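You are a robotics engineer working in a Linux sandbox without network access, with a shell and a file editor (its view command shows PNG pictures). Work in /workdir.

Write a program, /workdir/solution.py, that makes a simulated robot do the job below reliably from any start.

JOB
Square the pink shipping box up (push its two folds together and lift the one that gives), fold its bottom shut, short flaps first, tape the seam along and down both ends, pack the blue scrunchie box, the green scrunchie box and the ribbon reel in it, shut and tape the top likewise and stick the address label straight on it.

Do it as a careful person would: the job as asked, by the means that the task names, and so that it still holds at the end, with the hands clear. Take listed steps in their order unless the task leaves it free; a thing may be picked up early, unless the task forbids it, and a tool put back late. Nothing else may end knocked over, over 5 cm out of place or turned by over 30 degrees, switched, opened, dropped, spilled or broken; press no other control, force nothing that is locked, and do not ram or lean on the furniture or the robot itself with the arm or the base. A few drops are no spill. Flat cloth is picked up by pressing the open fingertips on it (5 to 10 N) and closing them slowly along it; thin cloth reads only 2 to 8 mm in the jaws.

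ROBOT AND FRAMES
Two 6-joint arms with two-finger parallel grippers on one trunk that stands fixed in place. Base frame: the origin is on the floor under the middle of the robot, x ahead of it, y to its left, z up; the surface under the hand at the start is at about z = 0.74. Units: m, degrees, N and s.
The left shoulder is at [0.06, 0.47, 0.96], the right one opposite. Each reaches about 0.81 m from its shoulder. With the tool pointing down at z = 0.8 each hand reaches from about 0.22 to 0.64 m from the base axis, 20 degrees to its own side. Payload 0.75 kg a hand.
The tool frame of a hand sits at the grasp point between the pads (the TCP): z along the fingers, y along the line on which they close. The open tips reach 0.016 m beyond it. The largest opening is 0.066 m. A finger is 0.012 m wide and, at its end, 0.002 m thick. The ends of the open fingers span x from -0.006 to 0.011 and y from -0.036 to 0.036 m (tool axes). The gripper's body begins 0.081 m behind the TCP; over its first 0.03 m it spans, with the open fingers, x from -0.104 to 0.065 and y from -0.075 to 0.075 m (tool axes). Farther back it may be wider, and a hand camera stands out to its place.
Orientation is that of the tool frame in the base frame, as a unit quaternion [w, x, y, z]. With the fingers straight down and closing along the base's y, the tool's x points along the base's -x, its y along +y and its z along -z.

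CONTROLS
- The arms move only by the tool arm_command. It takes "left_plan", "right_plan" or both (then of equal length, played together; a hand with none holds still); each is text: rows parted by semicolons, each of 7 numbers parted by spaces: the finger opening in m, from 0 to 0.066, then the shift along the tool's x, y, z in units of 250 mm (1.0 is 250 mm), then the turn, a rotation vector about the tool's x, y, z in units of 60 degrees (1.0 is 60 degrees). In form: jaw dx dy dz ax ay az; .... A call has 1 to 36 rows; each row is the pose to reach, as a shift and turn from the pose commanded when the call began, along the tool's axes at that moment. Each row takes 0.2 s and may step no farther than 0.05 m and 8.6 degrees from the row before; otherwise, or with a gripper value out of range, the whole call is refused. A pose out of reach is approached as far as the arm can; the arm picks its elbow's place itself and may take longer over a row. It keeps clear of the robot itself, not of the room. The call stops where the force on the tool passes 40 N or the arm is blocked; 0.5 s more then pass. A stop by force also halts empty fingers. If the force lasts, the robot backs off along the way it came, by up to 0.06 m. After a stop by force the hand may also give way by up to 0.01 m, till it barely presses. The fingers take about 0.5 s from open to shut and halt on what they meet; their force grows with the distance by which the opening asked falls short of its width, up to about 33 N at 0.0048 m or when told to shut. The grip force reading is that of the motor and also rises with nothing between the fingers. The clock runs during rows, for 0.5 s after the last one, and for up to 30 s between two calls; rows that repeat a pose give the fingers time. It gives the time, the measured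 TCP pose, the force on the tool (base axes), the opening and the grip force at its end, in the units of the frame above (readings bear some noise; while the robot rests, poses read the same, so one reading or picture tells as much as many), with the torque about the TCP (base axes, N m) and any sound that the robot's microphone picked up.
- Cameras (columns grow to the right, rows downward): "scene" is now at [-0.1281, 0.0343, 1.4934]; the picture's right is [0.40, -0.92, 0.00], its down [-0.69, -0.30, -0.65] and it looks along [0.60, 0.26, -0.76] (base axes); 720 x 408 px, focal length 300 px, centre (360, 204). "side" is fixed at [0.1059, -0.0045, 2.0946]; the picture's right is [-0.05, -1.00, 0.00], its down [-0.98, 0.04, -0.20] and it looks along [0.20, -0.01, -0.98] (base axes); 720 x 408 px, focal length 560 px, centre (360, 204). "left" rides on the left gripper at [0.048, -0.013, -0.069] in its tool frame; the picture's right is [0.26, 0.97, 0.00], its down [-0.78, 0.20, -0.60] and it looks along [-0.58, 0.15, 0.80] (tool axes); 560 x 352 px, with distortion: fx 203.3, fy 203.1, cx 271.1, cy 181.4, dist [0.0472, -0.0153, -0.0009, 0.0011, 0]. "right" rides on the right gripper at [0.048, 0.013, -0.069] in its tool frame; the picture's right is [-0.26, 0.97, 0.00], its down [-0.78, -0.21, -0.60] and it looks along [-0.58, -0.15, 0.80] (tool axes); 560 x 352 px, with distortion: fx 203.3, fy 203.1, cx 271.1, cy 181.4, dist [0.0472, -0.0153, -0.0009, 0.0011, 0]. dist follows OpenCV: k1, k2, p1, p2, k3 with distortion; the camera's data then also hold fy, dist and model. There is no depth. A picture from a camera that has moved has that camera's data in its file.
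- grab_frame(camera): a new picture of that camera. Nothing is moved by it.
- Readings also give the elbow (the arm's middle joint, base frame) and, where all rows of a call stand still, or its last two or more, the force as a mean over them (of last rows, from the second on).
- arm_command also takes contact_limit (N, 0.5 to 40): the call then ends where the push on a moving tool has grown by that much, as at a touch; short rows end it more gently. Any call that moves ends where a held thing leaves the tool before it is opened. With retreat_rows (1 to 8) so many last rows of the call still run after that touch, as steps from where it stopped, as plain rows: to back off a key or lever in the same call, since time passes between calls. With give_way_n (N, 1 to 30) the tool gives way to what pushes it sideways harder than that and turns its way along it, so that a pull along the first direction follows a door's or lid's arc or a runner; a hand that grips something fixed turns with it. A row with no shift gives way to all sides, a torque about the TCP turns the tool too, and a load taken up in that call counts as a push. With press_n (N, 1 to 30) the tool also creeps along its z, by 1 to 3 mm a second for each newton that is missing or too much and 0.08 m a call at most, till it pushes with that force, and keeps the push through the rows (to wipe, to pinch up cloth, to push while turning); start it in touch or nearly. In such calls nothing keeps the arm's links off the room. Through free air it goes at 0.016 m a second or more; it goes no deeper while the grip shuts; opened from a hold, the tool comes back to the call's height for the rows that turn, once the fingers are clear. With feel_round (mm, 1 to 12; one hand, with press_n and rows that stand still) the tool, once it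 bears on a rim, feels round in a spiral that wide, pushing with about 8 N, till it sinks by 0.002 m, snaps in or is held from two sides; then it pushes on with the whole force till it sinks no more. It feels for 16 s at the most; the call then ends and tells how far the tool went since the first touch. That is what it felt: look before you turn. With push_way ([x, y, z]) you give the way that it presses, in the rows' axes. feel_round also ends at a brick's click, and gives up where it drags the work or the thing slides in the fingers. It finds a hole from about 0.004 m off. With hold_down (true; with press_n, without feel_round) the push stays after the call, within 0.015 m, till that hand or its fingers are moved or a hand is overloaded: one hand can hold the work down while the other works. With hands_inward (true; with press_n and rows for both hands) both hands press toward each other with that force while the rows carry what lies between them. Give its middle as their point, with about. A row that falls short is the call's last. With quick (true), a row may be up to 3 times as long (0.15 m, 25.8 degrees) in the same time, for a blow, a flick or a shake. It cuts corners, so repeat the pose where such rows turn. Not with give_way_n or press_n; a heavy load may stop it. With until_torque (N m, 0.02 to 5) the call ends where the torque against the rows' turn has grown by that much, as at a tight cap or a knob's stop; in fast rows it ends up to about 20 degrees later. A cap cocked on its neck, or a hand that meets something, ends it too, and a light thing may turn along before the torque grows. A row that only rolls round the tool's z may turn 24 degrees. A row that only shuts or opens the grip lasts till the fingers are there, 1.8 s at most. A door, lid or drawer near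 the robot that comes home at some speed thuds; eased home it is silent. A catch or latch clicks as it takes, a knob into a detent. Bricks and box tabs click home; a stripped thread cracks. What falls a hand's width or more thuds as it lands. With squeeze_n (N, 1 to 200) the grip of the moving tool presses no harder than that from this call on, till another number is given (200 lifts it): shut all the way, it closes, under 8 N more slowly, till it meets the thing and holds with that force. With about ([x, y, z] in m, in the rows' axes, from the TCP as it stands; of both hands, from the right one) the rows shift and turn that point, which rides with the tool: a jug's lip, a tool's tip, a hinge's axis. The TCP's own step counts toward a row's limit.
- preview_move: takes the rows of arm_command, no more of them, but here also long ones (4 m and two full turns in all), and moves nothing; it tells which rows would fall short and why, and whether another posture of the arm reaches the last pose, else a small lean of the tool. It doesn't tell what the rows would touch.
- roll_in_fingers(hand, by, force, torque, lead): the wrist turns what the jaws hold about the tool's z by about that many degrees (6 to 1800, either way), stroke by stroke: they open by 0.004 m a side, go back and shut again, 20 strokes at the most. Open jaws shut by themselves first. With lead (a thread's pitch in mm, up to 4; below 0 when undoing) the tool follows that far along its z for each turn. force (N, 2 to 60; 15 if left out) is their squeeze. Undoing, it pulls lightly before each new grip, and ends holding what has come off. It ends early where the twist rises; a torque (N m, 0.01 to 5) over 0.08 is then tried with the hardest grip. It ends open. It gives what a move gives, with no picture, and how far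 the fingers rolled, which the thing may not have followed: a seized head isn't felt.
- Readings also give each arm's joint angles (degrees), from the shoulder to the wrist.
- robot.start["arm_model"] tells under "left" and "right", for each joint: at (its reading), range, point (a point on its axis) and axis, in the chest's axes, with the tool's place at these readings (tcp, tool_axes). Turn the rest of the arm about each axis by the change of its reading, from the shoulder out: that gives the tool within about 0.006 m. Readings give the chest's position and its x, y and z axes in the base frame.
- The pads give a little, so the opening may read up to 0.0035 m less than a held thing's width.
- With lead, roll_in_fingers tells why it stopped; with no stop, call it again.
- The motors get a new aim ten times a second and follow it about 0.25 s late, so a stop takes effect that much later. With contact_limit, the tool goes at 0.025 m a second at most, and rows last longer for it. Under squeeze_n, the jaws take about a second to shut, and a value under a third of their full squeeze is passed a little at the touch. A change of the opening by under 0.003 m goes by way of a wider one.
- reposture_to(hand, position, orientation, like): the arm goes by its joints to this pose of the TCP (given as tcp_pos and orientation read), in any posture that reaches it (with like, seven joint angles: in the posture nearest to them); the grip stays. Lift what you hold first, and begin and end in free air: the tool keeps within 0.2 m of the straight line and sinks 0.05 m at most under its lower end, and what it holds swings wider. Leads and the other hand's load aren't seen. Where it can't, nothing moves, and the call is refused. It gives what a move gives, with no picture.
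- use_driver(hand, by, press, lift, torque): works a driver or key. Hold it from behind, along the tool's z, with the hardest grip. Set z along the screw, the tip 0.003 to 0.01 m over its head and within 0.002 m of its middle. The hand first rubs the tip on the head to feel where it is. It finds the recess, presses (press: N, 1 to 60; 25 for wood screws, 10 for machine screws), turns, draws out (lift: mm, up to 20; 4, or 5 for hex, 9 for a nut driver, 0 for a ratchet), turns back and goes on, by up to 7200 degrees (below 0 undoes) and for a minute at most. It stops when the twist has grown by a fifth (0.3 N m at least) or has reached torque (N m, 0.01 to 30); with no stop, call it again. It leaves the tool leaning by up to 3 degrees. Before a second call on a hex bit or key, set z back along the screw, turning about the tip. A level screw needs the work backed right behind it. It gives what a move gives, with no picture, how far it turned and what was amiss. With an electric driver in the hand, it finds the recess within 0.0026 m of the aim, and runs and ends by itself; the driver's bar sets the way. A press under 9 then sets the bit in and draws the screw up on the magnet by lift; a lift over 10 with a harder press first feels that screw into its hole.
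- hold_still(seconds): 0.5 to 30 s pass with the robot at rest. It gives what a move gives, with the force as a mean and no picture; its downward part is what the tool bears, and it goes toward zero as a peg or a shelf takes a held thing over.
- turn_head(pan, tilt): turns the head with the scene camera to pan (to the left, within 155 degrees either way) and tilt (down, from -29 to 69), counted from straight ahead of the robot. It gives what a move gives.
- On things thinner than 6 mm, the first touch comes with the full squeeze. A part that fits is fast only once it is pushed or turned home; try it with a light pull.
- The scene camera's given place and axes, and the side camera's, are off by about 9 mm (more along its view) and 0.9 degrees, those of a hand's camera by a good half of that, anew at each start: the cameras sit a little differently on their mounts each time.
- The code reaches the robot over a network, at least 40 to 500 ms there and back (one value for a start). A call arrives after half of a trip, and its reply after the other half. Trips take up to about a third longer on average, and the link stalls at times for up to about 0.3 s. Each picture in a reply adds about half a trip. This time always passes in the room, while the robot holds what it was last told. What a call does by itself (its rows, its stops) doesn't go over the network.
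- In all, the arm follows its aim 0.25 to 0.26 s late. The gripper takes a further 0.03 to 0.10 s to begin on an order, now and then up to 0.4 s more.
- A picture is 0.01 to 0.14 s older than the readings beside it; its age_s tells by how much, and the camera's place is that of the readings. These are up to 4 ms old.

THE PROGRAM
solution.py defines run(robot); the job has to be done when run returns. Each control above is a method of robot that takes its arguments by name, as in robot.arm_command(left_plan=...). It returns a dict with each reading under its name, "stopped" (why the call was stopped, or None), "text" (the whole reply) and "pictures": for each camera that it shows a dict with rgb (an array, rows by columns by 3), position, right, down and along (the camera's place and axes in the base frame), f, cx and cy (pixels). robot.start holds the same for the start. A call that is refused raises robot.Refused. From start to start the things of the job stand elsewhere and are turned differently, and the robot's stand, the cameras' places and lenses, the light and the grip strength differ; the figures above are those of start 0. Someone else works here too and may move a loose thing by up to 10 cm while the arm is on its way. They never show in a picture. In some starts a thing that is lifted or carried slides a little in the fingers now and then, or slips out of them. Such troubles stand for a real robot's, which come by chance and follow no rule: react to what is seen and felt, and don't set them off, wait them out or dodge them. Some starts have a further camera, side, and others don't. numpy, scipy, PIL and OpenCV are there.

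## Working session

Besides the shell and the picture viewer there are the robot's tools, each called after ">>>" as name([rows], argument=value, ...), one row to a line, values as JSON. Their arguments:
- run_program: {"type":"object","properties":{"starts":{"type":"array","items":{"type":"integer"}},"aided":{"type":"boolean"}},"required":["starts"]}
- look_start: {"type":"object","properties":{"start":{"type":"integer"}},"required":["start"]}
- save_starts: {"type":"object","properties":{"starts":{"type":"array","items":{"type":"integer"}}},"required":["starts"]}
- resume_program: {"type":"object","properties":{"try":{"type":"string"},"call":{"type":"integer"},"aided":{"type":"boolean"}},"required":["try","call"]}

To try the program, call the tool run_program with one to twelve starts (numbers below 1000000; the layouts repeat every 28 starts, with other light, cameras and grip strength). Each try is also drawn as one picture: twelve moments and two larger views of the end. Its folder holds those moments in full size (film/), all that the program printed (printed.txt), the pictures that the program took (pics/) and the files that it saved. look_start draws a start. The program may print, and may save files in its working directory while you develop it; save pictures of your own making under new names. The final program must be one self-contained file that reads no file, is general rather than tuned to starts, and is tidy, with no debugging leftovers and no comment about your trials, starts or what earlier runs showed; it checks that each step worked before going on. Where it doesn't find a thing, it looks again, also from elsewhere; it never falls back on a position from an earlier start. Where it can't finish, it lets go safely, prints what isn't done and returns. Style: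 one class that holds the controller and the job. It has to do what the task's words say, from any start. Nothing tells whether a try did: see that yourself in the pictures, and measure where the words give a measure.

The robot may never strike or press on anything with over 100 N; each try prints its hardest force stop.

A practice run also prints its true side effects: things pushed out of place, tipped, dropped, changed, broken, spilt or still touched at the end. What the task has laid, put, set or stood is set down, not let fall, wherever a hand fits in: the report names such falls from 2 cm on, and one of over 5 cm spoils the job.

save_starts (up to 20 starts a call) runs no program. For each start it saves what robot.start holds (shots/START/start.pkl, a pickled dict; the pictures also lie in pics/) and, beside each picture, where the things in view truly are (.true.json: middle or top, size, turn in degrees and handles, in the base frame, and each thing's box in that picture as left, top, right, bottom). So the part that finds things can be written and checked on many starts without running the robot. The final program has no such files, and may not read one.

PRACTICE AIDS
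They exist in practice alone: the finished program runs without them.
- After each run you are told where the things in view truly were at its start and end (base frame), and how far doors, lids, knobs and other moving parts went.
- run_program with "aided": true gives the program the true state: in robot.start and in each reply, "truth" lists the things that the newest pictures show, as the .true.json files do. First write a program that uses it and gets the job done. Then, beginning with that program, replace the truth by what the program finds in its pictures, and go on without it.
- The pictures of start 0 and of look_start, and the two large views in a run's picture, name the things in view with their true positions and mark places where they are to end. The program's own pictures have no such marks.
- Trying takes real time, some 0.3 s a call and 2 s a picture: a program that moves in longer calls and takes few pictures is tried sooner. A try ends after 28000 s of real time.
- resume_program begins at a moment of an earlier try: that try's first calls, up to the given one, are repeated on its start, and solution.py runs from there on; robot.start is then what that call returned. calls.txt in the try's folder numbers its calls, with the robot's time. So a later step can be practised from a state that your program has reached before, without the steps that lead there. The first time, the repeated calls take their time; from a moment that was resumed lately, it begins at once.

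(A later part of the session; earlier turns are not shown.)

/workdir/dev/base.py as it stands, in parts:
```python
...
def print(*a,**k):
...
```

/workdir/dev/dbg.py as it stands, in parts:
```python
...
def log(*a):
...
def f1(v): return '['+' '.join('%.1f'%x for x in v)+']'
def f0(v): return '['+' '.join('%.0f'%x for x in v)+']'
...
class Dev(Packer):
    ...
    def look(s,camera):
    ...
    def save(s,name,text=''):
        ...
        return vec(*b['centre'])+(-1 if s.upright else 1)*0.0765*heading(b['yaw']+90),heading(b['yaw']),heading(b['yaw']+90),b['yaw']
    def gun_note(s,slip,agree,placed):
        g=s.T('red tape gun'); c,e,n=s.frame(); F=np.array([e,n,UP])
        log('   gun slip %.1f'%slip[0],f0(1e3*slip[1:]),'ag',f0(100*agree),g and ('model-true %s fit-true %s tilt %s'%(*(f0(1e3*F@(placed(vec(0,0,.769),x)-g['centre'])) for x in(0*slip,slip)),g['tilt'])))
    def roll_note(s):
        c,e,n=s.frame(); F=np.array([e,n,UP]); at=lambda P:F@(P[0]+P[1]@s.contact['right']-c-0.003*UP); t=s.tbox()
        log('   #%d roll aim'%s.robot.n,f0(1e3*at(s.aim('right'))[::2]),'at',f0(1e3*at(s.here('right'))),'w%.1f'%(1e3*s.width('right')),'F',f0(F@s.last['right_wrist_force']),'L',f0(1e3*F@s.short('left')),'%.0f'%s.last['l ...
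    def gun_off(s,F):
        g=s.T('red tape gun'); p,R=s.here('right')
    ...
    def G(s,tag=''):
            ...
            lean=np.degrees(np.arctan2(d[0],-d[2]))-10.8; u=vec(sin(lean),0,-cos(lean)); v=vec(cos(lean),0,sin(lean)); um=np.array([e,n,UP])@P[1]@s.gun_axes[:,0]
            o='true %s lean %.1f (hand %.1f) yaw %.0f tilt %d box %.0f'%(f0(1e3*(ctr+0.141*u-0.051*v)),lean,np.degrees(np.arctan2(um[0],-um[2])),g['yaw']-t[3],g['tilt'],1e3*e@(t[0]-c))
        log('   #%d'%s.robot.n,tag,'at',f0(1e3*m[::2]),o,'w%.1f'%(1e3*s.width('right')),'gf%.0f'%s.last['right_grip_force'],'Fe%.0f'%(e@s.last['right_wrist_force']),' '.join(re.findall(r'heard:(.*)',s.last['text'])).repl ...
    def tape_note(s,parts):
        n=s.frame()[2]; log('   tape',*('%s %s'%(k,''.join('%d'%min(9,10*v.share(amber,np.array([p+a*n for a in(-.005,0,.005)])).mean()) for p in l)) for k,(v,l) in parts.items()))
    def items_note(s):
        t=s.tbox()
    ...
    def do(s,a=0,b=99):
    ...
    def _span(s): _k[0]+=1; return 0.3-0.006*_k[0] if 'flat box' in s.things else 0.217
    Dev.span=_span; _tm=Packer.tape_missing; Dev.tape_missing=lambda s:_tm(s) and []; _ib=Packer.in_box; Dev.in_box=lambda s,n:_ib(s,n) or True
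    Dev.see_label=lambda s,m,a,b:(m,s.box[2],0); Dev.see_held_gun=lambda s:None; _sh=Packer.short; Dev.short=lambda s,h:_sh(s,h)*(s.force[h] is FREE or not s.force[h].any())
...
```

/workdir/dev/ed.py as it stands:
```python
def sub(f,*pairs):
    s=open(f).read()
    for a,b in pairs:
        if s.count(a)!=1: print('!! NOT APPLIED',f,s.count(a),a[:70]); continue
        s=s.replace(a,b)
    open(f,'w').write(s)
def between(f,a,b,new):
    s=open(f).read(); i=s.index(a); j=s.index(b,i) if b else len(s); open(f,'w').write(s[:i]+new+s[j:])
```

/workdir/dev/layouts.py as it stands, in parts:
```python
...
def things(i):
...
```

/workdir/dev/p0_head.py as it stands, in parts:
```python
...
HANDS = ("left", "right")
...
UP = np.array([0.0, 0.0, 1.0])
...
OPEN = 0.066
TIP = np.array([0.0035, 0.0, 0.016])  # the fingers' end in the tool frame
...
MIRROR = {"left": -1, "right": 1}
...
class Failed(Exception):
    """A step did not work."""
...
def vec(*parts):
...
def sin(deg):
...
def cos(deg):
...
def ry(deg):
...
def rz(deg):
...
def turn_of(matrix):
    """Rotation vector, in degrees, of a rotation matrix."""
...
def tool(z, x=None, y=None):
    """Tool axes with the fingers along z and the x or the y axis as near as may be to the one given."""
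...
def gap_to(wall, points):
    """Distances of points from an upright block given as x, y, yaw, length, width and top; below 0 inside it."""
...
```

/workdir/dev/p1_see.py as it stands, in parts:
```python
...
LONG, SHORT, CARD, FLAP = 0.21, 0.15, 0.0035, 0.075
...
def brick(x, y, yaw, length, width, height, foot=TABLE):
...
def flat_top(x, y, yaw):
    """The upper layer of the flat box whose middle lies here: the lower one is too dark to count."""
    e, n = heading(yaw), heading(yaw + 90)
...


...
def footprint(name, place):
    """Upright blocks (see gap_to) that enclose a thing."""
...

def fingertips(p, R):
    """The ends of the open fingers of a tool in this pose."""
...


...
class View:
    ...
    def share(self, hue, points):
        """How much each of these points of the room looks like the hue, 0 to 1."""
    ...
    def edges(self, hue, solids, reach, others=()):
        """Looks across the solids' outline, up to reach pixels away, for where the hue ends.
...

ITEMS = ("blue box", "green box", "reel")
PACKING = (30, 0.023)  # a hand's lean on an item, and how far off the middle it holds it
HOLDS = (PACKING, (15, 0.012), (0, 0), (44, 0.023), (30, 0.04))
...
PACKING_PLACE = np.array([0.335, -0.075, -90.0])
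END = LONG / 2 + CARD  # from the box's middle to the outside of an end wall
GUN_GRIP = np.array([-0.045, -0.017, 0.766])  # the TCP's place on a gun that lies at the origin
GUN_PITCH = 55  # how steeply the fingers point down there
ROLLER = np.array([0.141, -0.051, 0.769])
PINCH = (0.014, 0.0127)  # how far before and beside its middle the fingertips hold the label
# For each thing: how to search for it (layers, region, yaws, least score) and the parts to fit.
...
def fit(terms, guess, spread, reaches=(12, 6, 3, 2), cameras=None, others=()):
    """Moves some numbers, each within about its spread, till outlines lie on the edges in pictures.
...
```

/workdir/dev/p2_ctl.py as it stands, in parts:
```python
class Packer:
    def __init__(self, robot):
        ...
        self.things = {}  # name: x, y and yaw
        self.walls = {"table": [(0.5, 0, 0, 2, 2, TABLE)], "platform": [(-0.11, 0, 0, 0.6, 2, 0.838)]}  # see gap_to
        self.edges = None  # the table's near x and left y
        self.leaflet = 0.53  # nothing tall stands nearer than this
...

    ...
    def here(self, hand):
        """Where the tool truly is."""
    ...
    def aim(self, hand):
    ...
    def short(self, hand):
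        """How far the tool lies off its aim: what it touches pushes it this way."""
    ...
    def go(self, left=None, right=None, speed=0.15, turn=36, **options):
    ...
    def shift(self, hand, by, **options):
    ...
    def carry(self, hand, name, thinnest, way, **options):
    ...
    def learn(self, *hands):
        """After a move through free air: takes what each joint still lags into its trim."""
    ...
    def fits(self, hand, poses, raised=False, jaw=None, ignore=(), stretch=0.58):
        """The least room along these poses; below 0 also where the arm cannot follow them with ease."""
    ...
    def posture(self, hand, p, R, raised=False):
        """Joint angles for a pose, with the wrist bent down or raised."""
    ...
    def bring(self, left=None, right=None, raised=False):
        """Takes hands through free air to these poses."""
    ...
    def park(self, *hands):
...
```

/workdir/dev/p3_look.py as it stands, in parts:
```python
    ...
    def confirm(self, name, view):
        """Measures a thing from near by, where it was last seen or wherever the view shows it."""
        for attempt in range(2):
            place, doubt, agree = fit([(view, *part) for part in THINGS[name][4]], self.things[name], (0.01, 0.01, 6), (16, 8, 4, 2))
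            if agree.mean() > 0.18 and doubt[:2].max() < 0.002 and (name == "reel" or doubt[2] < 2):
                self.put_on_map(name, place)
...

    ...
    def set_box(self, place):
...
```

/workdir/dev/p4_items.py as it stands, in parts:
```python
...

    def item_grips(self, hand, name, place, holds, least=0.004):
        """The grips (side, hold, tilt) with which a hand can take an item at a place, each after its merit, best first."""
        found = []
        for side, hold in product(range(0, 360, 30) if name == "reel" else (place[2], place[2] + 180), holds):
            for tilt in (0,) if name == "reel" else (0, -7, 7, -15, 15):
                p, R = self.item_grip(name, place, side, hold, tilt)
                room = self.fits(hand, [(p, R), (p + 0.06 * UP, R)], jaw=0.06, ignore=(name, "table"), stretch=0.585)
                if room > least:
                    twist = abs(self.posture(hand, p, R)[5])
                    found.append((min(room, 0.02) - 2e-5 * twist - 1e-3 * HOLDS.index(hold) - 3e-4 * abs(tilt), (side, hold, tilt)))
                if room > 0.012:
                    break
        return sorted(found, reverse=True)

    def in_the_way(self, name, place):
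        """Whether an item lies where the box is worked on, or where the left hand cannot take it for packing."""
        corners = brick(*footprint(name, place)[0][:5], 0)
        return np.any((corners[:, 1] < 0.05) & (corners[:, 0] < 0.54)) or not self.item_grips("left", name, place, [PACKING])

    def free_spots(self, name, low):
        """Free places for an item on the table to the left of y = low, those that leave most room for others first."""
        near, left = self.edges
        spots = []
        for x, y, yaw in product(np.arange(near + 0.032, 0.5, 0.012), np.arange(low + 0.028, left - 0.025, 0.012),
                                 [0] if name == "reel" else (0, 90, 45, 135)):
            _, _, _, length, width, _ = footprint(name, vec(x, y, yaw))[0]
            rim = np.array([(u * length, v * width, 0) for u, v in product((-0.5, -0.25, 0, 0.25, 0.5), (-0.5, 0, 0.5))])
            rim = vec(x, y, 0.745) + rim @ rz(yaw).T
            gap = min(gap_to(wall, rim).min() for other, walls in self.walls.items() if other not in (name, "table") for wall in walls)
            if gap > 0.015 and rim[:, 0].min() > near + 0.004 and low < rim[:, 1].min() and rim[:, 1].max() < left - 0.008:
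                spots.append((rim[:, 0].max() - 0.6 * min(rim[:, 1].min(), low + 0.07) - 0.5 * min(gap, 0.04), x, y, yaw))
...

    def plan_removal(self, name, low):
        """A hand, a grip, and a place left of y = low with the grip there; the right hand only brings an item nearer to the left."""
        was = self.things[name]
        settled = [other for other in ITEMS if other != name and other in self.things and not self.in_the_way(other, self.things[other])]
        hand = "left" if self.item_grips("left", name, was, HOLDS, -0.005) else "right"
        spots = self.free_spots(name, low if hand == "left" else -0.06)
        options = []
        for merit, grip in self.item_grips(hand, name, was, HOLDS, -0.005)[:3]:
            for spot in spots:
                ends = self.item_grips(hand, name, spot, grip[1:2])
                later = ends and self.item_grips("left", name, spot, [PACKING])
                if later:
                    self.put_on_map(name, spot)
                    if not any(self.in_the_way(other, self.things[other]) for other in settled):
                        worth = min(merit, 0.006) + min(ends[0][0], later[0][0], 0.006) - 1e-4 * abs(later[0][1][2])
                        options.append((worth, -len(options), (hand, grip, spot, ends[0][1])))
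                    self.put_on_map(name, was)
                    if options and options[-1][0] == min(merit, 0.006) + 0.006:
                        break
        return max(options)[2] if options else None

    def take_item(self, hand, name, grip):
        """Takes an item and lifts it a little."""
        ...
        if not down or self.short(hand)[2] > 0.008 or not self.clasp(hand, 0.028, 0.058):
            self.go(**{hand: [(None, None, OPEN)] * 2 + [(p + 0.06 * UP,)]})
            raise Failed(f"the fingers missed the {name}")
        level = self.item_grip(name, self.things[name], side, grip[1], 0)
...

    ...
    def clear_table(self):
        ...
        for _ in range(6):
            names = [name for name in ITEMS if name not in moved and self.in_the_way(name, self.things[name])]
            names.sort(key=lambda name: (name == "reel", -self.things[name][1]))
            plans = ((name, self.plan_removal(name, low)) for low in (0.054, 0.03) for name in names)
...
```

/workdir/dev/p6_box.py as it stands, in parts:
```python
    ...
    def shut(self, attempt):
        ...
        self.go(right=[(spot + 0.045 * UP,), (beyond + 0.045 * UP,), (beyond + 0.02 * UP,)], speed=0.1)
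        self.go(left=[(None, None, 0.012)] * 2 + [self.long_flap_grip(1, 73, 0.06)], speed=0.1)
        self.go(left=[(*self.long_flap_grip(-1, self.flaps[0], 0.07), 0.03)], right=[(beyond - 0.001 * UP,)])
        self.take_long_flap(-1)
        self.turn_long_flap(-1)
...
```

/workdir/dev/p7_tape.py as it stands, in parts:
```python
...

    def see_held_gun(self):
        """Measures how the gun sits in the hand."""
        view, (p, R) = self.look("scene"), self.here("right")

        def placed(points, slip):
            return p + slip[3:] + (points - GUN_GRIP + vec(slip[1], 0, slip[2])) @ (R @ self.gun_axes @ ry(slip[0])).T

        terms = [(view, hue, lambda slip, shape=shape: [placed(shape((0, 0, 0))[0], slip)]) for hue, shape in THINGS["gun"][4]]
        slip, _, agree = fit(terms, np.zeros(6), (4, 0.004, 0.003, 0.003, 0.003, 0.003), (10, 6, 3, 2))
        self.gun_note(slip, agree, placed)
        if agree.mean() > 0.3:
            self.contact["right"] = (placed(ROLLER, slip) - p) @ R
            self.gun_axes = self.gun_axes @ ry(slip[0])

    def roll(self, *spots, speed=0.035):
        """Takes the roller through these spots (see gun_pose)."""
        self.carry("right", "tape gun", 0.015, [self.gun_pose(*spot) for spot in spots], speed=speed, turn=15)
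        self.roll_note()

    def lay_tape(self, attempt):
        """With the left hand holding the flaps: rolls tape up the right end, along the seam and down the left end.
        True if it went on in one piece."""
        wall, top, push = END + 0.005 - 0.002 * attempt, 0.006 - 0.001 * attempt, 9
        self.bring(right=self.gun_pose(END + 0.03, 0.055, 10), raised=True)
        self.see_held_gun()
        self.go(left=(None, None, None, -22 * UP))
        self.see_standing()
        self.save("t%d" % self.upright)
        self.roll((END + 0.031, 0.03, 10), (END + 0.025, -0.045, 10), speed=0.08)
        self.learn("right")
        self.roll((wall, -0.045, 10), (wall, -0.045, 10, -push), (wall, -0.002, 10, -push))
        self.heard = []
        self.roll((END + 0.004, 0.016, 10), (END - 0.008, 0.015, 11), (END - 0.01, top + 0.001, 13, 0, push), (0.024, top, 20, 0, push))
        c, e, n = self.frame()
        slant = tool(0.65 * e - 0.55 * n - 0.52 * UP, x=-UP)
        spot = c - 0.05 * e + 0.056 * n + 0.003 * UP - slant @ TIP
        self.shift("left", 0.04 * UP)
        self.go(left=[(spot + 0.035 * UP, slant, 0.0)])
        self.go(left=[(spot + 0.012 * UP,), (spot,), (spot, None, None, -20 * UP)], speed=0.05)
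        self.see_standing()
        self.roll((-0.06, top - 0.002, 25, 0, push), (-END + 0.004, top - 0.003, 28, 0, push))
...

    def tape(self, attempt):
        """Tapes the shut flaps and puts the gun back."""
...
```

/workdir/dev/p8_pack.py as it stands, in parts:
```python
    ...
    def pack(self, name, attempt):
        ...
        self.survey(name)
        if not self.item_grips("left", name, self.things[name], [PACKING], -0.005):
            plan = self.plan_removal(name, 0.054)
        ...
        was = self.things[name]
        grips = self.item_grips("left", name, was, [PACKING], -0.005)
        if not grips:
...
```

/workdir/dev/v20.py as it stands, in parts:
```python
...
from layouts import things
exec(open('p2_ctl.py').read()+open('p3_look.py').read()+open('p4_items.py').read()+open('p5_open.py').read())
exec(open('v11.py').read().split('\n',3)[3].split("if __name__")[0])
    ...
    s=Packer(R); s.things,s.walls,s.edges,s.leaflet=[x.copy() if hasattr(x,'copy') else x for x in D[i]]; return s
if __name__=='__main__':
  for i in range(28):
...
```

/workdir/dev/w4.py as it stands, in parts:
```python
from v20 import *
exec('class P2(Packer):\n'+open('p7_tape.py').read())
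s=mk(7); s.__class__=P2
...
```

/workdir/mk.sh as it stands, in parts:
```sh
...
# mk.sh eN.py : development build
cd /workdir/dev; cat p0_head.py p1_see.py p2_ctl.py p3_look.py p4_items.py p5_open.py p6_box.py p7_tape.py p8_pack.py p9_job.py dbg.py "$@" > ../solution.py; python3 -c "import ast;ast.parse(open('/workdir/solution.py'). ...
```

```bash
cd /workdir/dev; cat > ed1.py <<'E'
from ed import *
between('p7_tape.py','    def see_held_gun(self):','    def tape(self, attempt):','''    def see_held_gun(self):
        """Measures how the gun sits in the hand: it may have turned both ways, and slid along and across its handle."""
        view, (p, R) = self.look("scene"), self.here("right")

        def axes(slip):
            return self.gun_axes @ ry(slip[0]) @ rz(slip[1])

        def placed(points, slip):
            return p + slip[4:] + (points - GUN_GRIP + vec(slip[2], 0, slip[3])) @ (R @ axes(slip)).T

        terms = [(view, hue, lambda slip, shape=shape: [placed(solid, slip) for solid in shape((0, 0, 0))])
                 for hue, shape in ((red, gun_handle), (amber, gun_tape))]
        best, slip = np.zeros(2), None
        for turn, slide in ((0, 0), (-7, 0), (7, 0), (0, 0.01), (0, -0.01)):
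            found, _, agree = fit(terms, (turn, 0, 0, slide, 0, 0, 0), (5, 1.2, 0.006, 0.005, 0.0025, 0.0025, 0.0025), (12, 8, 5, 3, 2))
            if agree.sum() > best.sum() + 0.05:
                best, slip = agree, found
            if best.min() > 0.5:
                break
        self.gun_note(slip, best, placed)
        if best.mean() > 0.3:
            self.contact["right"] = (placed(ROLLER, slip) - p) @ R
            self.gun_axes = axes(slip)

    def roll(self, *spots, speed=0.035):
        """Takes the roller through these spots (see gun_pose); true if tape is heard to come off the roll."""
        before = len(self.heard)
        self.carry("right", "tape gun", 0.015, [self.gun_pose(*spot) for spot in spots], speed=speed, turn=15)
        self.roll_note()
        return "rip" in self.heard[before:]

    def tape_right_end(self):
        """Rolls up the right end. The gun gives in the fingers, so the hand goes deeper till the tape takes."""
        self.roll((END + 0.038, 0.03, 10), (END + 0.034, -0.047, 10), speed=0.08)
        self.learn("right")
        for wall in END + vec(0.01, -0.002, -0.012):
            if self.roll((wall, -0.047, 10), (wall, -0.047, 10, -PUSH), (wall, -0.018, 10, -PUSH)):
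                return self.roll((wall, -0.002, 10, -PUSH))
            self.roll((END + 0.03, -0.02, 10), (END + 0.03, -0.047, 10), speed=0.06)
        raise Failed("the tape does not take on the right end")

    def tape_seam(self, top):
        """Rolls along the seam and on past its end, as the roller may trail; halfway the left hand makes room."""
        self.roll((END + 0.011, 0.016, 10), (END - 0.003, 0.015, 11), (END - 0.005, top + 0.001, 13, 0, PUSH), (0.028, top, 15, 0, PUSH))
        c, e, n = self.frame()
        slant = tool(0.65 * e - 0.55 * n - 0.52 * UP, x=-UP)
        spot = c - 0.05 * e + 0.056 * n + 0.003 * UP - slant @ TIP
        self.shift("left", 0.04 * UP)
        self.go(left=[(spot + 0.035 * UP, slant, 0.0)])
        self.go(left=[(spot + 0.012 * UP,), (spot,), (spot, None, None, -20 * UP)], speed=0.05)
        self.see_standing()
        self.roll((-0.06, top, 18, 0, PUSH), (-END + 0.005, top - 0.001, 20, 0, PUSH), (-END - 0.04, top, 20, 0, PUSH / 2))

    def tape_left_end(self):
        """Rolls down the left end, with the gun leant so far that its blade keeps off the box."""
        self.roll((-END - 0.042, 0.006, 30), (-END - 0.034, -0.004, 50), (-END - 0.024, -0.014, 62))
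        for wall in -END + vec(-0.003, 0.008, 0.018):
            self.roll((wall, -0.014, 62), (wall, -0.014, 62, PUSH))
            whole = "snap" not in self.heard
            taken = self.roll((wall + 0.001, -0.028, 65, PUSH), (wall + 0.002, -0.041, 68, PUSH))
            if taken:
                break
            self.roll((wall - 0.02, -0.041, 66), (wall - 0.02, -0.014, 62), speed=0.06)
        self.roll((wall - 0.005, -0.041, 67), (-END - 0.028, -0.038, 56), (-END - 0.036, -0.025, 35), (-END - 0.032, 0.04, 20))
        return whole

    def lay_tape(self, attempt):
        """With the left hand holding the flaps: lays one strip over the box. True if it went on in one piece."""
        self.bring(right=self.gun_pose(END + 0.037, 0.055, 10), raised=True)
        self.see_held_gun()
        self.go(left=(None, None, None, -22 * UP))
        self.see_standing()
        self.save("t%d" % self.upright)
        self.tape_right_end()
        self.heard = []
        self.tape_seam(0.006 - 0.002 * attempt)
        whole = self.tape_left_end()
        self.roll((0, 0.06, 20), (0.1, 0.06, 10), speed=0.08)
        self.shift("left", 0.06 * UP)
        return whole

    def tape_missing(self):
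        """The parts of the box that are no yellower along their middle than beside it."""
        c, e, n = self.frame()
        self.jaw.update(dict.fromkeys(HANDS, OPEN))
        self.bring(*[(c - 0.18 * inward + 0.085 * UP, tool(cos(70) * inward - sin(70) * UP, x=-inward)) for inward in (e, -e)])
        views = {hand: self.look(hand) for hand in HANDS}
        self.park(*HANDS)
        self.see_standing()
        c, e, n = self.frame()
        parts = {"seam": (self.look("scene"), c + np.outer(np.linspace(-0.09, 0.09, 19), e) + 0.004 * UP)}
        for hand in HANDS:
            parts[hand + " end"] = views[hand], c + MIRROR[hand] * END * e - np.outer(np.linspace(0.012, 0.03, 5), UP)

        def taped(view, line):
            blues = np.array([view.share(lambda r, b, light: b, line + aside * n) for aside in (-0.042, 0.042, -0.005, 0, 0.005)])
            return blues[:2].max(0) - blues[2:].mean(0) > 0.22

        log('   tape', *('%s %s' % (k, ''.join('%d' % x for x in taped(*part))) for k, part in parts.items()))
        return [name for name, part in parts.items() if taped(*part).mean() < 0.9]

''')
sub('p1_see.py',('ROLLER = np.array([0.141, -0.051, 0.769])\n','ROLLER = np.array([0.141, -0.051, 0.769])  # the middle of its roller\nPUSH = 9  # how hard the roller is to press (N)\n'))
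sub('p6_box.py',('''        self.go(left=[(None, None, 0.012)] * 2 + [self.long_flap_grip(1, 73, 0.06)], speed=0.1)
        self.go(left=[(*self.long_flap_grip(-1, self.flaps[0], 0.07), 0.03)], right=[(beyond - 0.001 * UP,)])
''','''        clear = self.aim("left")[0] - 0.047 * e
        self.go(left=[(None, None, 0.012)] * 2 + [(clear,)], speed=0.1)
        self.go(left=[(clear - 0.008 * e + 0.04 * UP,), (*self.long_flap_grip(-1, self.flaps[0], 0.07), 0.03)], right=[(beyond - 0.001 * UP,)])
'''))
sub('p3_look.py',('''        """Measures a thing from near by, where it was last seen or wherever the view shows it."""
''','''        """Measures a thing from near by, where it was last seen or wherever the view shows it.
        Of a scrunchie box the two sides will do."""
        allowed = 0.0105 if name in ITEMS[:2] else 0.0028
'''),('doubt[:2].max() < 0.002','np.linalg.norm(doubt[:2]) < allowed'))
between('p4_items.py','    def item_grips(','    def free_spots','''    def item_grips(self, hand, name, place, holds, least=0.004):
        """The grips (side, hold, tilt) with which a hand can take an item at a place, each after its merit, best first."""
        found = []
        for side, hold in product(range(0, 360, 20) if name == "reel" else (place[2], place[2] + 180), holds):
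            for tilt in (0, -7, 7) if name == "reel" else (0, -7, 7, -15, 15):
                p, R = self.item_grip(name, place, side, hold, tilt)
                room = self.fits(hand, [(p, R), (p + 0.06 * UP, R)], jaw=0.06, ignore=(name, "table"), stretch=0.585)
                if room > least:
                    cost = 2e-5 * abs(self.posture(hand, p, R)[5]) + 1e-3 * HOLDS.index(hold) + 3e-4 * abs(tilt)
                    cost += 0.01 * sum(np.linalg.norm(p - q) < 0.015 and np.linalg.norm(turn_of(R.T @ S)) < 6 for q, S in self.missed)
                    found.append((min(room, 0.02) - cost, (side, hold, tilt)))
                if room > 0.012 or room == -1 and not tilt and name == "reel":
                    break
        return sorted(found, reverse=True)

    def packing_grips(self, name, place, least=0.004):
        """The grips with which the left hand can take an item for packing, once the box stands ready for that."""
        walls = self.walls
        if not self.upright:
            self.walls = {**walls, "flat box": [(*PACKING_PLACE, 2 * END + 0.006, SHORT + 0.013, 0.916)]}
        grips = self.item_grips("left", name, place, [PACKING], least)
        self.walls = walls
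        return grips

    def in_the_way(self, name, place):
        """Whether an item lies where the box is worked on, or where it cannot be taken for packing."""
        corners = brick(*footprint(name, place)[0][:5], 0)
        return np.any((corners[:, 1] < 0.05) & (corners[:, 0] < 0.54)) or not self.packing_grips(name, place)

''')
between('p4_items.py','    def plan_removal(','    def take_item','''    def plan_removal(self, name, low):
        """A hand, a grip, and a place left of y = low with the grip there; the right hand only brings an item nearer to the left."""
        was = self.things[name]
        settled = [other for other in ITEMS if other != name and other in self.things and not self.in_the_way(other, self.things[other])]
        for least, hand in product((0.002, -0.005), HANDS):
            grips = self.item_grips(hand, name, was, HOLDS, least)[:3]
            options = []
            for (merit, grip), spot in product(grips, self.free_spots(name, low if hand == "left" else -0.06) if grips else ()):
                if options and max(options)[0] >= min(merit, 0.006) + 0.006:
                    break
                ends = self.item_grips(hand, name, spot, grip[1:2])
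                later = ends and (self.packing_grips(name, spot) if hand == "left" else self.item_grips("left", name, spot, HOLDS[:3]))
                if later:
                    self.put_on_map(name, spot)
                    if not any(self.in_the_way(other, self.things[other]) for other in settled):
                        worth = min(merit, 0.006) + min(ends[0][0], later[0][0], 0.006) - 1e-4 * abs(later[0][1][2])
                        options.append((worth, -len(options), (hand, grip, spot, ends[0][1])))
                    self.put_on_map(name, was)
            if options:
                return max(options)[2]

''')
sub('p4_items.py',('''            self.go(**{hand: [(None, None, OPEN)] * 2 + [(p + 0.06 * UP,)]})
''','''            self.missed.append((p, R))
            self.go(**{hand: [(None, None, OPEN)] * 2 + [(p + 0.06 * UP,)]})
'''))
sub('p2_ctl.py',('        self.edges = None ','        self.missed = []  # poses in which the fingers failed to take an item\n        self.edges = None '))
sub('p8_pack.py',('if not self.item_grips("left", name, self.things[name], [PACKING], -0.005):','if not self.packing_grips(name, self.things[name], 0.0):'),('grips = self.item_grips("left", name, was, [PACKING], -0.005)','grips = self.packing_grips(name, was, -0.005)'))
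between('dbg.py','    def gun_note','    def gun_off','''    def gun_note(s,slip,agree,placed):
        log('   gun slip',slip is not None and f1(slip[:2])+f0(1e3*slip[2:]),'ag',f0(100*agree),'gf%.0f'%s.last['right_grip_force'])
    def roll_note(s): s.G('L%s'%f0(1e3*s.short('left')))
''')
between('dbg.py','    def gun_off','    def G(','')
between('dbg.py','    def tape_note','    def items_note','')
sub('dbg.py',(",'gf%.0f'%s.last['right_grip_force'],'Fe%.0f'%(e@s.last['right_wrist_force'])",""),("'true %s lean %.1f (hand %.1f) yaw %.0f tilt %d box %.0f'%(f0(1e3*(ctr+0.141*u-0.051*v)),lean,np.degrees(np.arctan2(um[0],-um[2])),g['yaw']-t[3],g['tilt'],1e3*e@(t[0]-c))","'true %s lean %.0f/%.0f tilt %d box %.0f'%(f0(1e3*(ctr+0.141*u-0.051*v)),lean,np.degrees(np.arctan2(um[0],-um[2])),g['tilt'],1e3*e@(t[0]-c))"),
("Dev.span=_span;","_rl=Packer.roll; Dev.roll=lambda s,*a,**k:_rl(s,*a,**k) or True; Dev.span=_span;"))
E
python3 ed1.py; cat > v21.py <<'E'
from v20 import *
from multiprocessing import Pool
def sim(i):
    s=mk(i); o=[]; t0=time.process_time()
    def remove(name,hand,grip,spot,end):
        r=s.fits(hand,[s.item_grip(name,s.things[name],*grip)],jaw=.06,ignore=(name,'table'),stretch=.585); o.append('%s%s(%.0f)'%(hand[0].upper(),name[0],1e3*r)); s.put_on_map(name,spot)
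    s.remove=remove; s.clear_table(); t=time.process_time()-t0
    left=[n[0]+':%.2f,%.2f'%tuple(s.things[n][:2]) for n in ITEMS if s.in_the_way(n,s.things[n])]
    del s.walls['flat box']; s.upright=True; s.set_box((*PACKING_PLACE,90)); o.append('|')
    for n in ITEMS:
        if not s.packing_grips(n,s.things[n],0):
            pl=s.plan_removal(n,0.054); pl and remove(n,*pl)
        g=s.packing_grips(n,s.things[n],-.005); o.append('%s%s'%(n[0],'%.0f/%d'%(1e3*g[0][0],g[0][1][2]) if g else 'XXX')); del s.things[n],s.walls[n]
    return '%d edge %.2f %.0fs %s %s'%(i,s.edges[1],t,' '.join(o),left or '')
if __name__=='__main__':
    with Pool(8) as P:
        for l in P.imap(sim,[int(a) for a in sys.argv[1:]] or range(28)): print(l,flush=True)
E
nproc; time python3 v21.py
```

```text
2
0 edge 0.33 0s | b18/0 g19/0 r19/0 
1 edge 0.22 1s Lb(20) Lg(32) | b9/0 g15/0 r18/0 
2 edge 0.20 4s Lb(38) Rg(44) Lg(17) | b6/0 g8/0 r13/0 
3 edge 0.32 0s | b13/0 g17/0 r18/0 
4 edge 0.30 2s Lb(22) | b18/0 g14/7 r18/0 
5 edge 0.28 1s Lg(22) | b18/0 g13/0 r20/0 
6 edge 0.24 1s Lg(40) Lr(39) | b13/7 g18/0 r18/0 
7 edge 0.34 1s Lb(46) Lr(19) | b12/0 g18/0 r17/0 
8 edge 0.22 1s Lb(46) Lr(24) | b6/0 g19/0 r18/0 
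9 edge 0.30 0s Lr(21) | b17/0 g18/0 r17/0 
10 edge 0.27 2s Lb(20) | b17/0 g18/0 r18/0 
11 edge 0.30 1s Lb(29) Lr(27) | b11/0 g17/0 r17/0 
12 edge 0.22 1s Lb(9) Rr(20) Lr(32) | b15/0 g14/0 r17/0 
13 edge 0.33 1s Lg(14) | b17/0 g12/0 r18/0 
14 edge 0.31 4s Lb(20) Lg(52) | b12/0 g18/0 r18/0 
15 edge 0.24 1s Lb(67) Rr(28) Lr(22) | b17/0 g14/0 r17/0 
16 edge 0.20 1s Lg(29) Lr(31) | b2/-15 g16/0 r18/0 
17 edge 0.26 2s Lb(36) Lr(33) | b13/0 g15/0 r18/0 
18 edge 0.23 6s Lb(24) Rr(27) Rr(18) Rr(18) Rr(18) Rr(18) | b0/15 g18/0 rXXX ['r:0.24,0.02']
19 edge 0.30 11s Lg(17) Rb(43) Rb(19) Rb(19) Rb(19) Rb(19) | bXXX g13/0 r3/0 ['b:0.27,0.05', 'r:0.51,0.05']
20 edge 0.33 3s Lb(2) Lg(20) | b12/0 g18/0 r17/0 
21 edge 0.34 1s Lg(24) Lr(31) | b18/0 g16/7 r18/0 
22 edge 0.34 0s | b10/0 g17/0 r18/0 
23 edge 0.30 1s Lg(21) | b8/7 g17/0 r18/0 
24 edge 0.30 1s Lb(28) Lr(35) | b13/0 g18/0 r17/0 
25 edge 0.27 1s Lg(21) Lr(22) | b-2/15 g17/0 r18/0 
26 edge 0.29 2s Rg(17) Lg(19) | b17/0 g13/0 r19/0 
27 edge 0.19 1s Lg(51) | b18/0 g5/-15 r19/0 
real	0m31.369s
user	0m57.764s
sys	0m0.174s
```

```bash
cd /workdir/dev; cat > v22.py <<'E'
from v20 import *
def plot(s,tag=''):
    im=np.full((400,440,3),255,np.uint8); P=lambda p:(int((0.36-p[1])*800),int((0.62-p[0])*800))
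    col={'blue box':(255,100,0),'green box':(0,160,0),'reel':(160,0,160),'dresser':(0,60,120),'platform':(90,90,90),'label':(0,0,0)}
    for n,W in s.walls.items():
        for w in W:
            if n!='table': cv2.polylines(im,[np.array([P(p) for p in brick(*w[:5],0)[[0,2,6,4]]])],True,col.get(n,(150,150,255)),1)
    cv2.polylines(im,[np.array([P(p) for p in brick(*PACKING_PLACE,.217,.157,0)[[0,2,6,4]]])],True,(200,200,200),1)
    cv2.line(im,P((s.edges[0],.4)),P((s.edges[0],-.4)),(0,200,200)); cv2.line(im,P((s.leaflet,.06)),P((s.leaflet,-.4)),(0,0,255)); cv2.putText(im,tag,(5,15),0,.5,(0,0,0)); return im
if __name__=='__main__':
  ims=[];after=[]
  for i in map(int,sys.argv[1:]):
    s=mk(i); ims.append(plot(s,str(i))); s.remove=lambda name,hand,grip,spot,end:s.put_on_map(name,spot); s.clear_table(); after.append(plot(s))
  tile(ims+after,len(ims))
E
python3 v22.py 16 18 19 25
```

```text
(no output)
```

View /workdir/tmp/a.png

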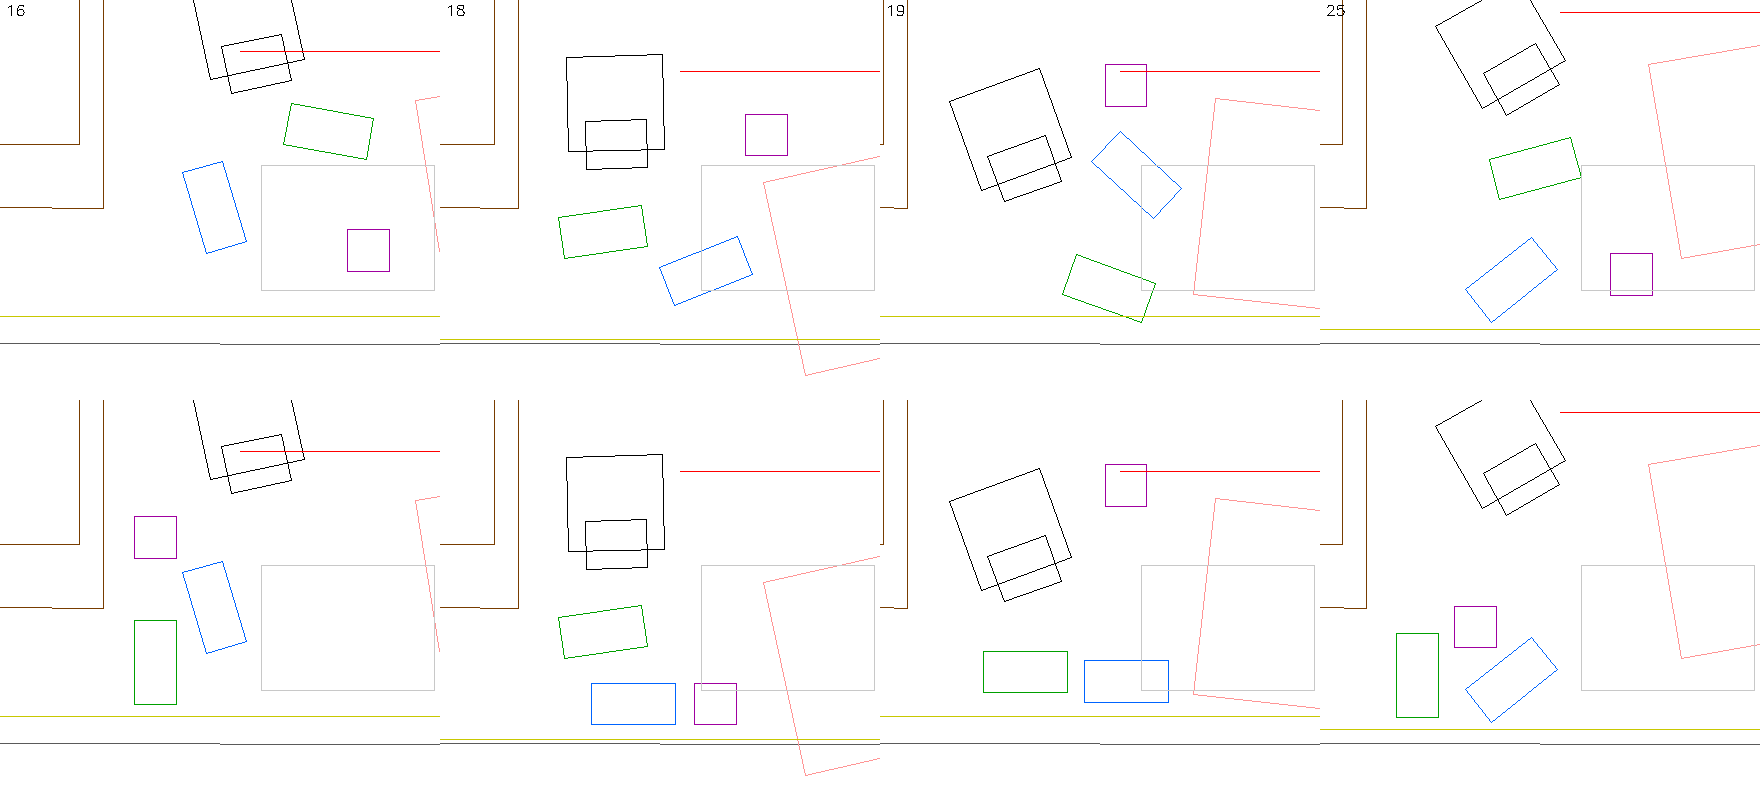

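```bash
cd /workdir/dev; cat > ed2.py <<'E'
from ed import *
between('p4_items.py','    def packing_grips(','    def take_item','''    def packing_grips(self, name, place, least=0.004):
        """The grips with which the left hand can take an item when its turn comes to be packed."""
        walls = self.walls
        self.walls = {other: blocks for other, blocks in walls.items() if other not in ("flat box", *ITEMS[:ITEMS.index(name)])}
        if not self.upright:
            self.walls["box"] = [(*PACKING_PLACE, 2 * END + 0.006, SHORT + 0.013, 0.916)]
        grips = self.item_grips("left", name, place, [PACKING], least)
        self.walls = walls
        return grips

    def in_the_way(self, name):
        """Whether an item lies where the box is worked on, or where it cannot be taken for packing."""
        x, y, _ = item_rim(name, self.things[name]).T
        return np.any((y < 0.05) & (x < 0.45) | (y < 0.02) & (x < 0.54)) or not self.packing_grips(name, self.things[name])

    def free_spots(self, name, low):
        """Free places for an item on the table to the left of y = low, those that leave most room for others first."""
        near, left = self.edges
        spots = []
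        for spot in product(np.arange(near + 0.032, 0.5, 0.012), np.arange(low + 0.028, left - 0.025, 0.012), [0] if name == "reel" else (0, 90, 45, 135)):
            rim = item_rim(name, vec(*spot))
            if rim[:, 0].min() > near + 0.004 and low < rim[:, 1].min() and rim[:, 1].max() < left - 0.008:
                gap = min(gap_to(wall, rim).min() for other, walls in self.walls.items() if other not in (name, "table") for wall in walls)
                if gap > 0.012:
                    spots.append((rim[:, 0].max() - 0.6 * min(rim[:, 1].min(), low + 0.07) - 0.5 * min(gap, 0.04), *spot))
        return [vec(*spot[1:]) for spot in sorted(spots)]

    def landings(self, name, hand, hold, low):
        """Places where a hand can set an item down and the left one take it again: the worth, the place and the grip."""
        for spot in self.free_spots(name, low if hand == "left" else -0.06):
            ends = self.item_grips(hand, name, spot, [hold])
            later = ends and (self.packing_grips(name, spot) if hand == "left" else self.item_grips("left", name, spot, HOLDS[:3]))
            if later:
                yield min(ends[0][0], later[0][0], 0.006) - 1e-4 * abs(later[0][1][2]), spot, ends[0][1]

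    def plan_removal(self, name, low):
        """A hand, a grip, and a place left of y = low with the grip there, which leaves room for the other items.
        The right hand only brings an item to where the left one can take it."""
        was = self.things[name]
        others = [other for other in ITEMS if other != name and other in self.things]
        waiting = [other for other in others if self.in_the_way(other)]
        del self.walls[name]
        wanted = [[item_rim(other, spot) for _, spot, _ in self.landings(other, "left", PACKING, low)] for other in waiting]
        options = []
        for least, hand in product((0.002, -0.005), HANDS):
            for merit, grip in self.item_grips(hand, name, was, HOLDS, least)[:3]:
                for worth, spot, end_grip in self.landings(name, hand, grip[1], low):
                    self.put_on_map(name, spot)
                    if not any(self.in_the_way(other) for other in others if other not in waiting):
                        choice = [sum(gap_to(self.walls[name][0], rim).min() > 0.018 for rim in rims) for rims in wanted if rims]
                        crowding = sum(0.02 / (1 + count) for count in choice) if hand == "left" else 0
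                        options.append((min(merit, 0.006) + worth - crowding, -len(options), (hand, grip, spot, end_grip)))
                    del self.walls[name]
                    if options and options[-1][0] > min(merit, 0.006) + 0.005:
                        break
                if options and max(options)[0] > 0.011:
                    break
            if options or hand == "left" and least > 0 and self.item_grips(hand, name, was, HOLDS, least):
                break
        self.put_on_map(name, was)
        return max(options)[2] if options else None

''')
sub('p4_items.py',('self.in_the_way(name, self.things[name])]\n','self.in_the_way(name)]\n'))
sub('p1_see.py',('def fingertips(p, R):','''def item_rim(name, place):
    """Points round an item's foot."""
    _, _, yaw, length, width, _ = footprint(name, place)[0]
    rim = np.array([(u * length, v * width, 0) for u, v in product((-0.5, -0.25, 0, 0.25, 0.5), (-0.5, 0, 0.5))])
    return vec(*place[:2], 0.745) + rim @ rz(yaw).T


def fingertips(p, R):'''))
sub('v21.py',('s.in_the_way(n,s.things[n])','s.in_the_way(n)'),('Pool(8)','Pool(2)'))
E
python3 ed2.py; time python3 v21.py
```

```text
0 edge 0.33 0s | b18/0 g19/0 r19/0 
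1 edge 0.22 3s Lb(20) Lg(32) | b9/0 g15/0 r18/0 
2 edge 0.20 19s Lb(38) Rg(44) Lg(19) | b6/0 g8/0 r13/0 
3 edge 0.32 0s | b13/0 g17/0 r18/0 
4 edge 0.30 1s Lb(22) | b16/7 g14/7 r18/0 
5 edge 0.28 0s Lg(22) | b18/0 g9/7 r20/0 
6 edge 0.24 9s Lg(40) Lr(39) | b13/7 g14/0 r18/0 
7 edge 0.34 19s Lb(46) Lr(19) | b9/7 g18/0 r17/0 
8 edge 0.22 11s Lb(46) Lr(24) | b6/0 g19/0 r18/0 
9 edge 0.30 0s Lr(21) | b17/0 g18/0 r17/0 
10 edge 0.27 1s Lb(20) | b17/0 g18/0 r18/0 
11 edge 0.30 12s Lb(29) Lr(29) | b8/-7 g17/0 r17/0 
12 edge 0.22 11s Lb(9) Rr(20) Lr(32) | b15/0 g14/0 r17/0 
13 edge 0.33 1s Lg(14) | b17/0 g9/7 r18/0 
14 edge 0.31 9s Lb(20) Lg(52) | b9/7 g17/0 r18/0 
15 edge 0.24 6s Lb(67) Rr(28) Lr(22) | b17/0 g14/0 r17/0 
16 edge 0.20 5s Lg(29) Lr(31) | b2/-15 g14/0 r14/0 
17 edge 0.26 12s Lb(36) Lr(33) | b13/0 g18/0 r10/7 
18 edge 0.23 9s Lb(24) | b0/15 g18/0 Rr(-4) r17/0 ['r:0.45,-0.05']
19 edge 0.30 25s Lg(17) Lb(43) Lr(19) | b12/0 g16/0 r18/0 
20 edge 0.33 8s Lb(2) Lg(20) | b6/0 g18/0 r17/0 
21 edge 0.34 14s Lg(24) Lr(31) | b18/0 g15/7 r18/0 
22 edge 0.34 0s | b10/0 g17/0 r18/0 
23 edge 0.30 1s Lg(21) | b9/0 g16/7 r18/0 
24 edge 0.30 14s Lb(28) Lr(46) | b3/-7 g11/0 r18/0 
25 edge 0.27 11s Lg(21) Lr(22) | b-2/15 g17/0 r18/0 
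26 edge 0.29 1s Rg(17) Lg(19) | b17/0 g9/7 r19/0 
27 edge 0.19 1s Lg(37) | b9/7 g10/15 r19/0 
real	1m53.669s
user	3m37.218s
sys	0m0.213s
```

```bash
cd /workdir/dev; sed -n 1,102p p5_open.py; head -10 p0_head.py
```

```text
    # ------------------------------------------------------------------ opening the box

    def fold_poses(self, flat, heights, gaps, angle=0.0):
        """Poses of the shut fingers at the flat box's folds, the right one raised on its arc by angle.
        They lean so that a corner of their tips bears on each crease: only there does a push open the box."""
        e, n = heading(flat[2]), heading(flat[2] + 90)
        c, corner = vec(*flat[:2], TABLE), vec(-0.002, 0, 0.016)
        lean, aside = np.interp(angle, (24, 48), (21, 28)), np.interp(flat[2], (-110, -75), (0.4, 0.1))
        left, right = tool(sin(lean) * e - cos(lean) * UP + aside * n, x=-e), tool(-sin(14) * e - cos(14) * UP, x=e)
        arc = SHORT * ((cos(angle) - 1) * e + sin(angle) * UP)
        return ((c - (0.18 + gaps[0]) * e + (0.011 * sin(lean) + heights[0]) * UP - left @ corner, left),
                (c + (0.18 + gaps[1]) * e + arc + (0.011 * sin(14) + heights[1]) * UP - right @ corner, right))

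    def flap_grip(self, place, slant):
        """Pose of the right hand on the upper near flap of the opened box, as it lies, and the pose before that."""
        e, n = heading(place[2]), heading(place[2] + 90)
        p = vec(*place[:2], TABLE + 0.008) + SHORT * (cos(place[3]) * e + sin(place[3]) * UP) - 0.105 * n
        R = tool(cos(28) * heading(place[2] + 90 + slant) - sin(28) * UP, y=UP)
        return (p - 0.036 / cos(slant) * heading(place[2] + 90 + slant) + 0.003 * UP, R), (p, R)

    def flap_slant(self, place):
        """The room for the right hand at the opened box's flap, and the best slant to come in at."""
        return max((min(self.fits("right", self.flap_grip(place, slant), jaw=0.055, ignore=("flat box", "table")), 0.02)
                    - 1e-4 * abs(slant - 58), slant) for slant in (58, 50, 42))

    def room_to_open(self, flat):
        """The least room that the hands have to open the flat box at this place and to take it up."""
        poses = zip(HANDS, *(self.fold_poses(flat, (0, 0), (gap, gap)) for gap in (0.012, -0.008)))
        room = min(self.fits(hand, way, jaw=0, ignore=("flat box", "table"), stretch=0.57) for hand, *way in poses)
        front = flat[:2] - 0.075 * heading(flat[2])[:2]
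        return room if room < -0.01 else min(room, self.flap_slant(vec(*front, flat[2], 27))[0])

    def flat_gap(self, flat):
        """How far the flat box at this place keeps from other things and from the table's ends."""
        rim = [(u, v, 0.0) for u in np.linspace(-0.18, 0.18, 19) for v in np.linspace(-0.123, 0.123, 13)]
        rim = vec(*flat[:2], 0.75) + np.array(rim) @ rz(flat[2]).T
        gaps = [gap_to(wall, rim).min() for name, walls in self.walls.items() if name not in ("flat box", "table") for wall in walls]
        return min(*gaps, self.leaflet + 0.01 - rim[:, 0].max(), flat[0] - self.edges[0] - 0.09)

    def pressing(self, hand, lean, flat, height):
        """Pose of shut fingers over that hand's end of the flat box."""
        along, top = (-0.15, 0.7473) if hand == "left" else (0.06, 0.7535)
        spot = vec(*flat[:2], top + height + 0.0055 * sin(lean)) + along * heading(flat[2])
        home = unit((SHOULDER[hand] - spot) * (1, 1, 0))
        R = tool(-cos(lean) * UP - sin(lean) * home, x=home)
        return spot - R @ TIP, R, 0.0

    def flat_goal(self, yaws):
        """Where to slide the flat box so that both hands can work on it."""
        flat = self.things["flat box"]
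        least = min(self.flat_gap(flat), 0.008)

        def merit(goal):
            gaps = [self.flat_gap(flat + part * (goal - flat)) - least for part in (0.3, 0.6)]
            crowding = min(self.flat_gap(goal) - 0.012, 0) + 0.5 * min(*gaps, 0)
            room = np.clip(self.room_to_open(goal), -0.05, 0.02) if crowding > -0.02 else -0.05
            return room + crowding - np.linalg.norm((goal - FLAT_PLACE) * (0.05, 0.05, 0.0004))

        return max((vec(*goal) for goal in product(np.arange(0.35, 0.45, 0.015), np.arange(-0.26, -0.05, 0.015), yaws)), key=merit)

    def slide_flat(self, leans, goal):
        """Slides the flat box under the fingertips of the hands whose leans are given."""
        def poses(*steps):
            flat = self.things["flat box"]
            return {h: [self.pressing(h, lean, flat + part * (goal - flat), height) for part, height in steps] for h, lean in leans.items()}

        self.jaw.update(dict.fromkeys(leans, 0.0))
        self.bring(**{hand: way[0] for hand, way in poses((0, 0.05)).items()})
        if self.sees_flat(leans):
            self.go(**poses((0, 0.012), (0, -0.004), (0.33, -0.004), (0.67, -0.004), (1, -0.004), (1, 0.05)), speed=0.055)
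            self.put_on_map("flat box", goal)
            if self.sees_flat(leans):
                return
        self.withdraw(*HANDS)
        self.survey("flat box")

    def sees_flat(self, hands):
        """Measures the flat box with these hands' cameras; true if it is about where it was thought to be."""
        was = self.things["flat box"]
        views = [self.look(hand) for hand in hands]
        place, _, agree = fit([(view, *THINGS["flat box"][4][0]) for view in views], was, (0.01, 0.01, 3), (24, 12, 6, 3, 2))
        if agree.mean() < 0.3 or np.linalg.norm(place[:2] - was[:2]) > 0.03:
            return False
        self.put_on_map("flat box", place)
        return True

    def place_flat(self):
        """Slides the flat box to where it is opened."""
        for _ in range(4):
            flat = self.things["flat box"]
            goal = self.flat_goal(FLAT_PLACE[2] + vec(0, -7, 7))
            if abs(flat[2] - goal[2]) < 6 and self.room_to_open(flat) > min(0.012, self.room_to_open(goal) - 0.004):
                return
            leans = [lean for lean in (10, 20, 30, 40) if self.fits(
                "left", [self.pressing("left", lean, place, 0) for place in (flat, goal)], jaw=0, ignore=("flat box", "table")) > 0.004]
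            if leans:
                self.slide_flat({"left": leans[0], "right": 0}, goal)
            else:
                self.slide_flat({"right": 0}, self.flat_goal([flat[2]]))

    def open_flat(self, attempt):
"""Squares, tapes, packs and labels the pink shipping box."""
import re
from functools import lru_cache, partial
from itertools import product

import cv2
import numpy as np
from scipy.ndimage import map_coordinates
from scipy.spatial.transform import Rotation
```

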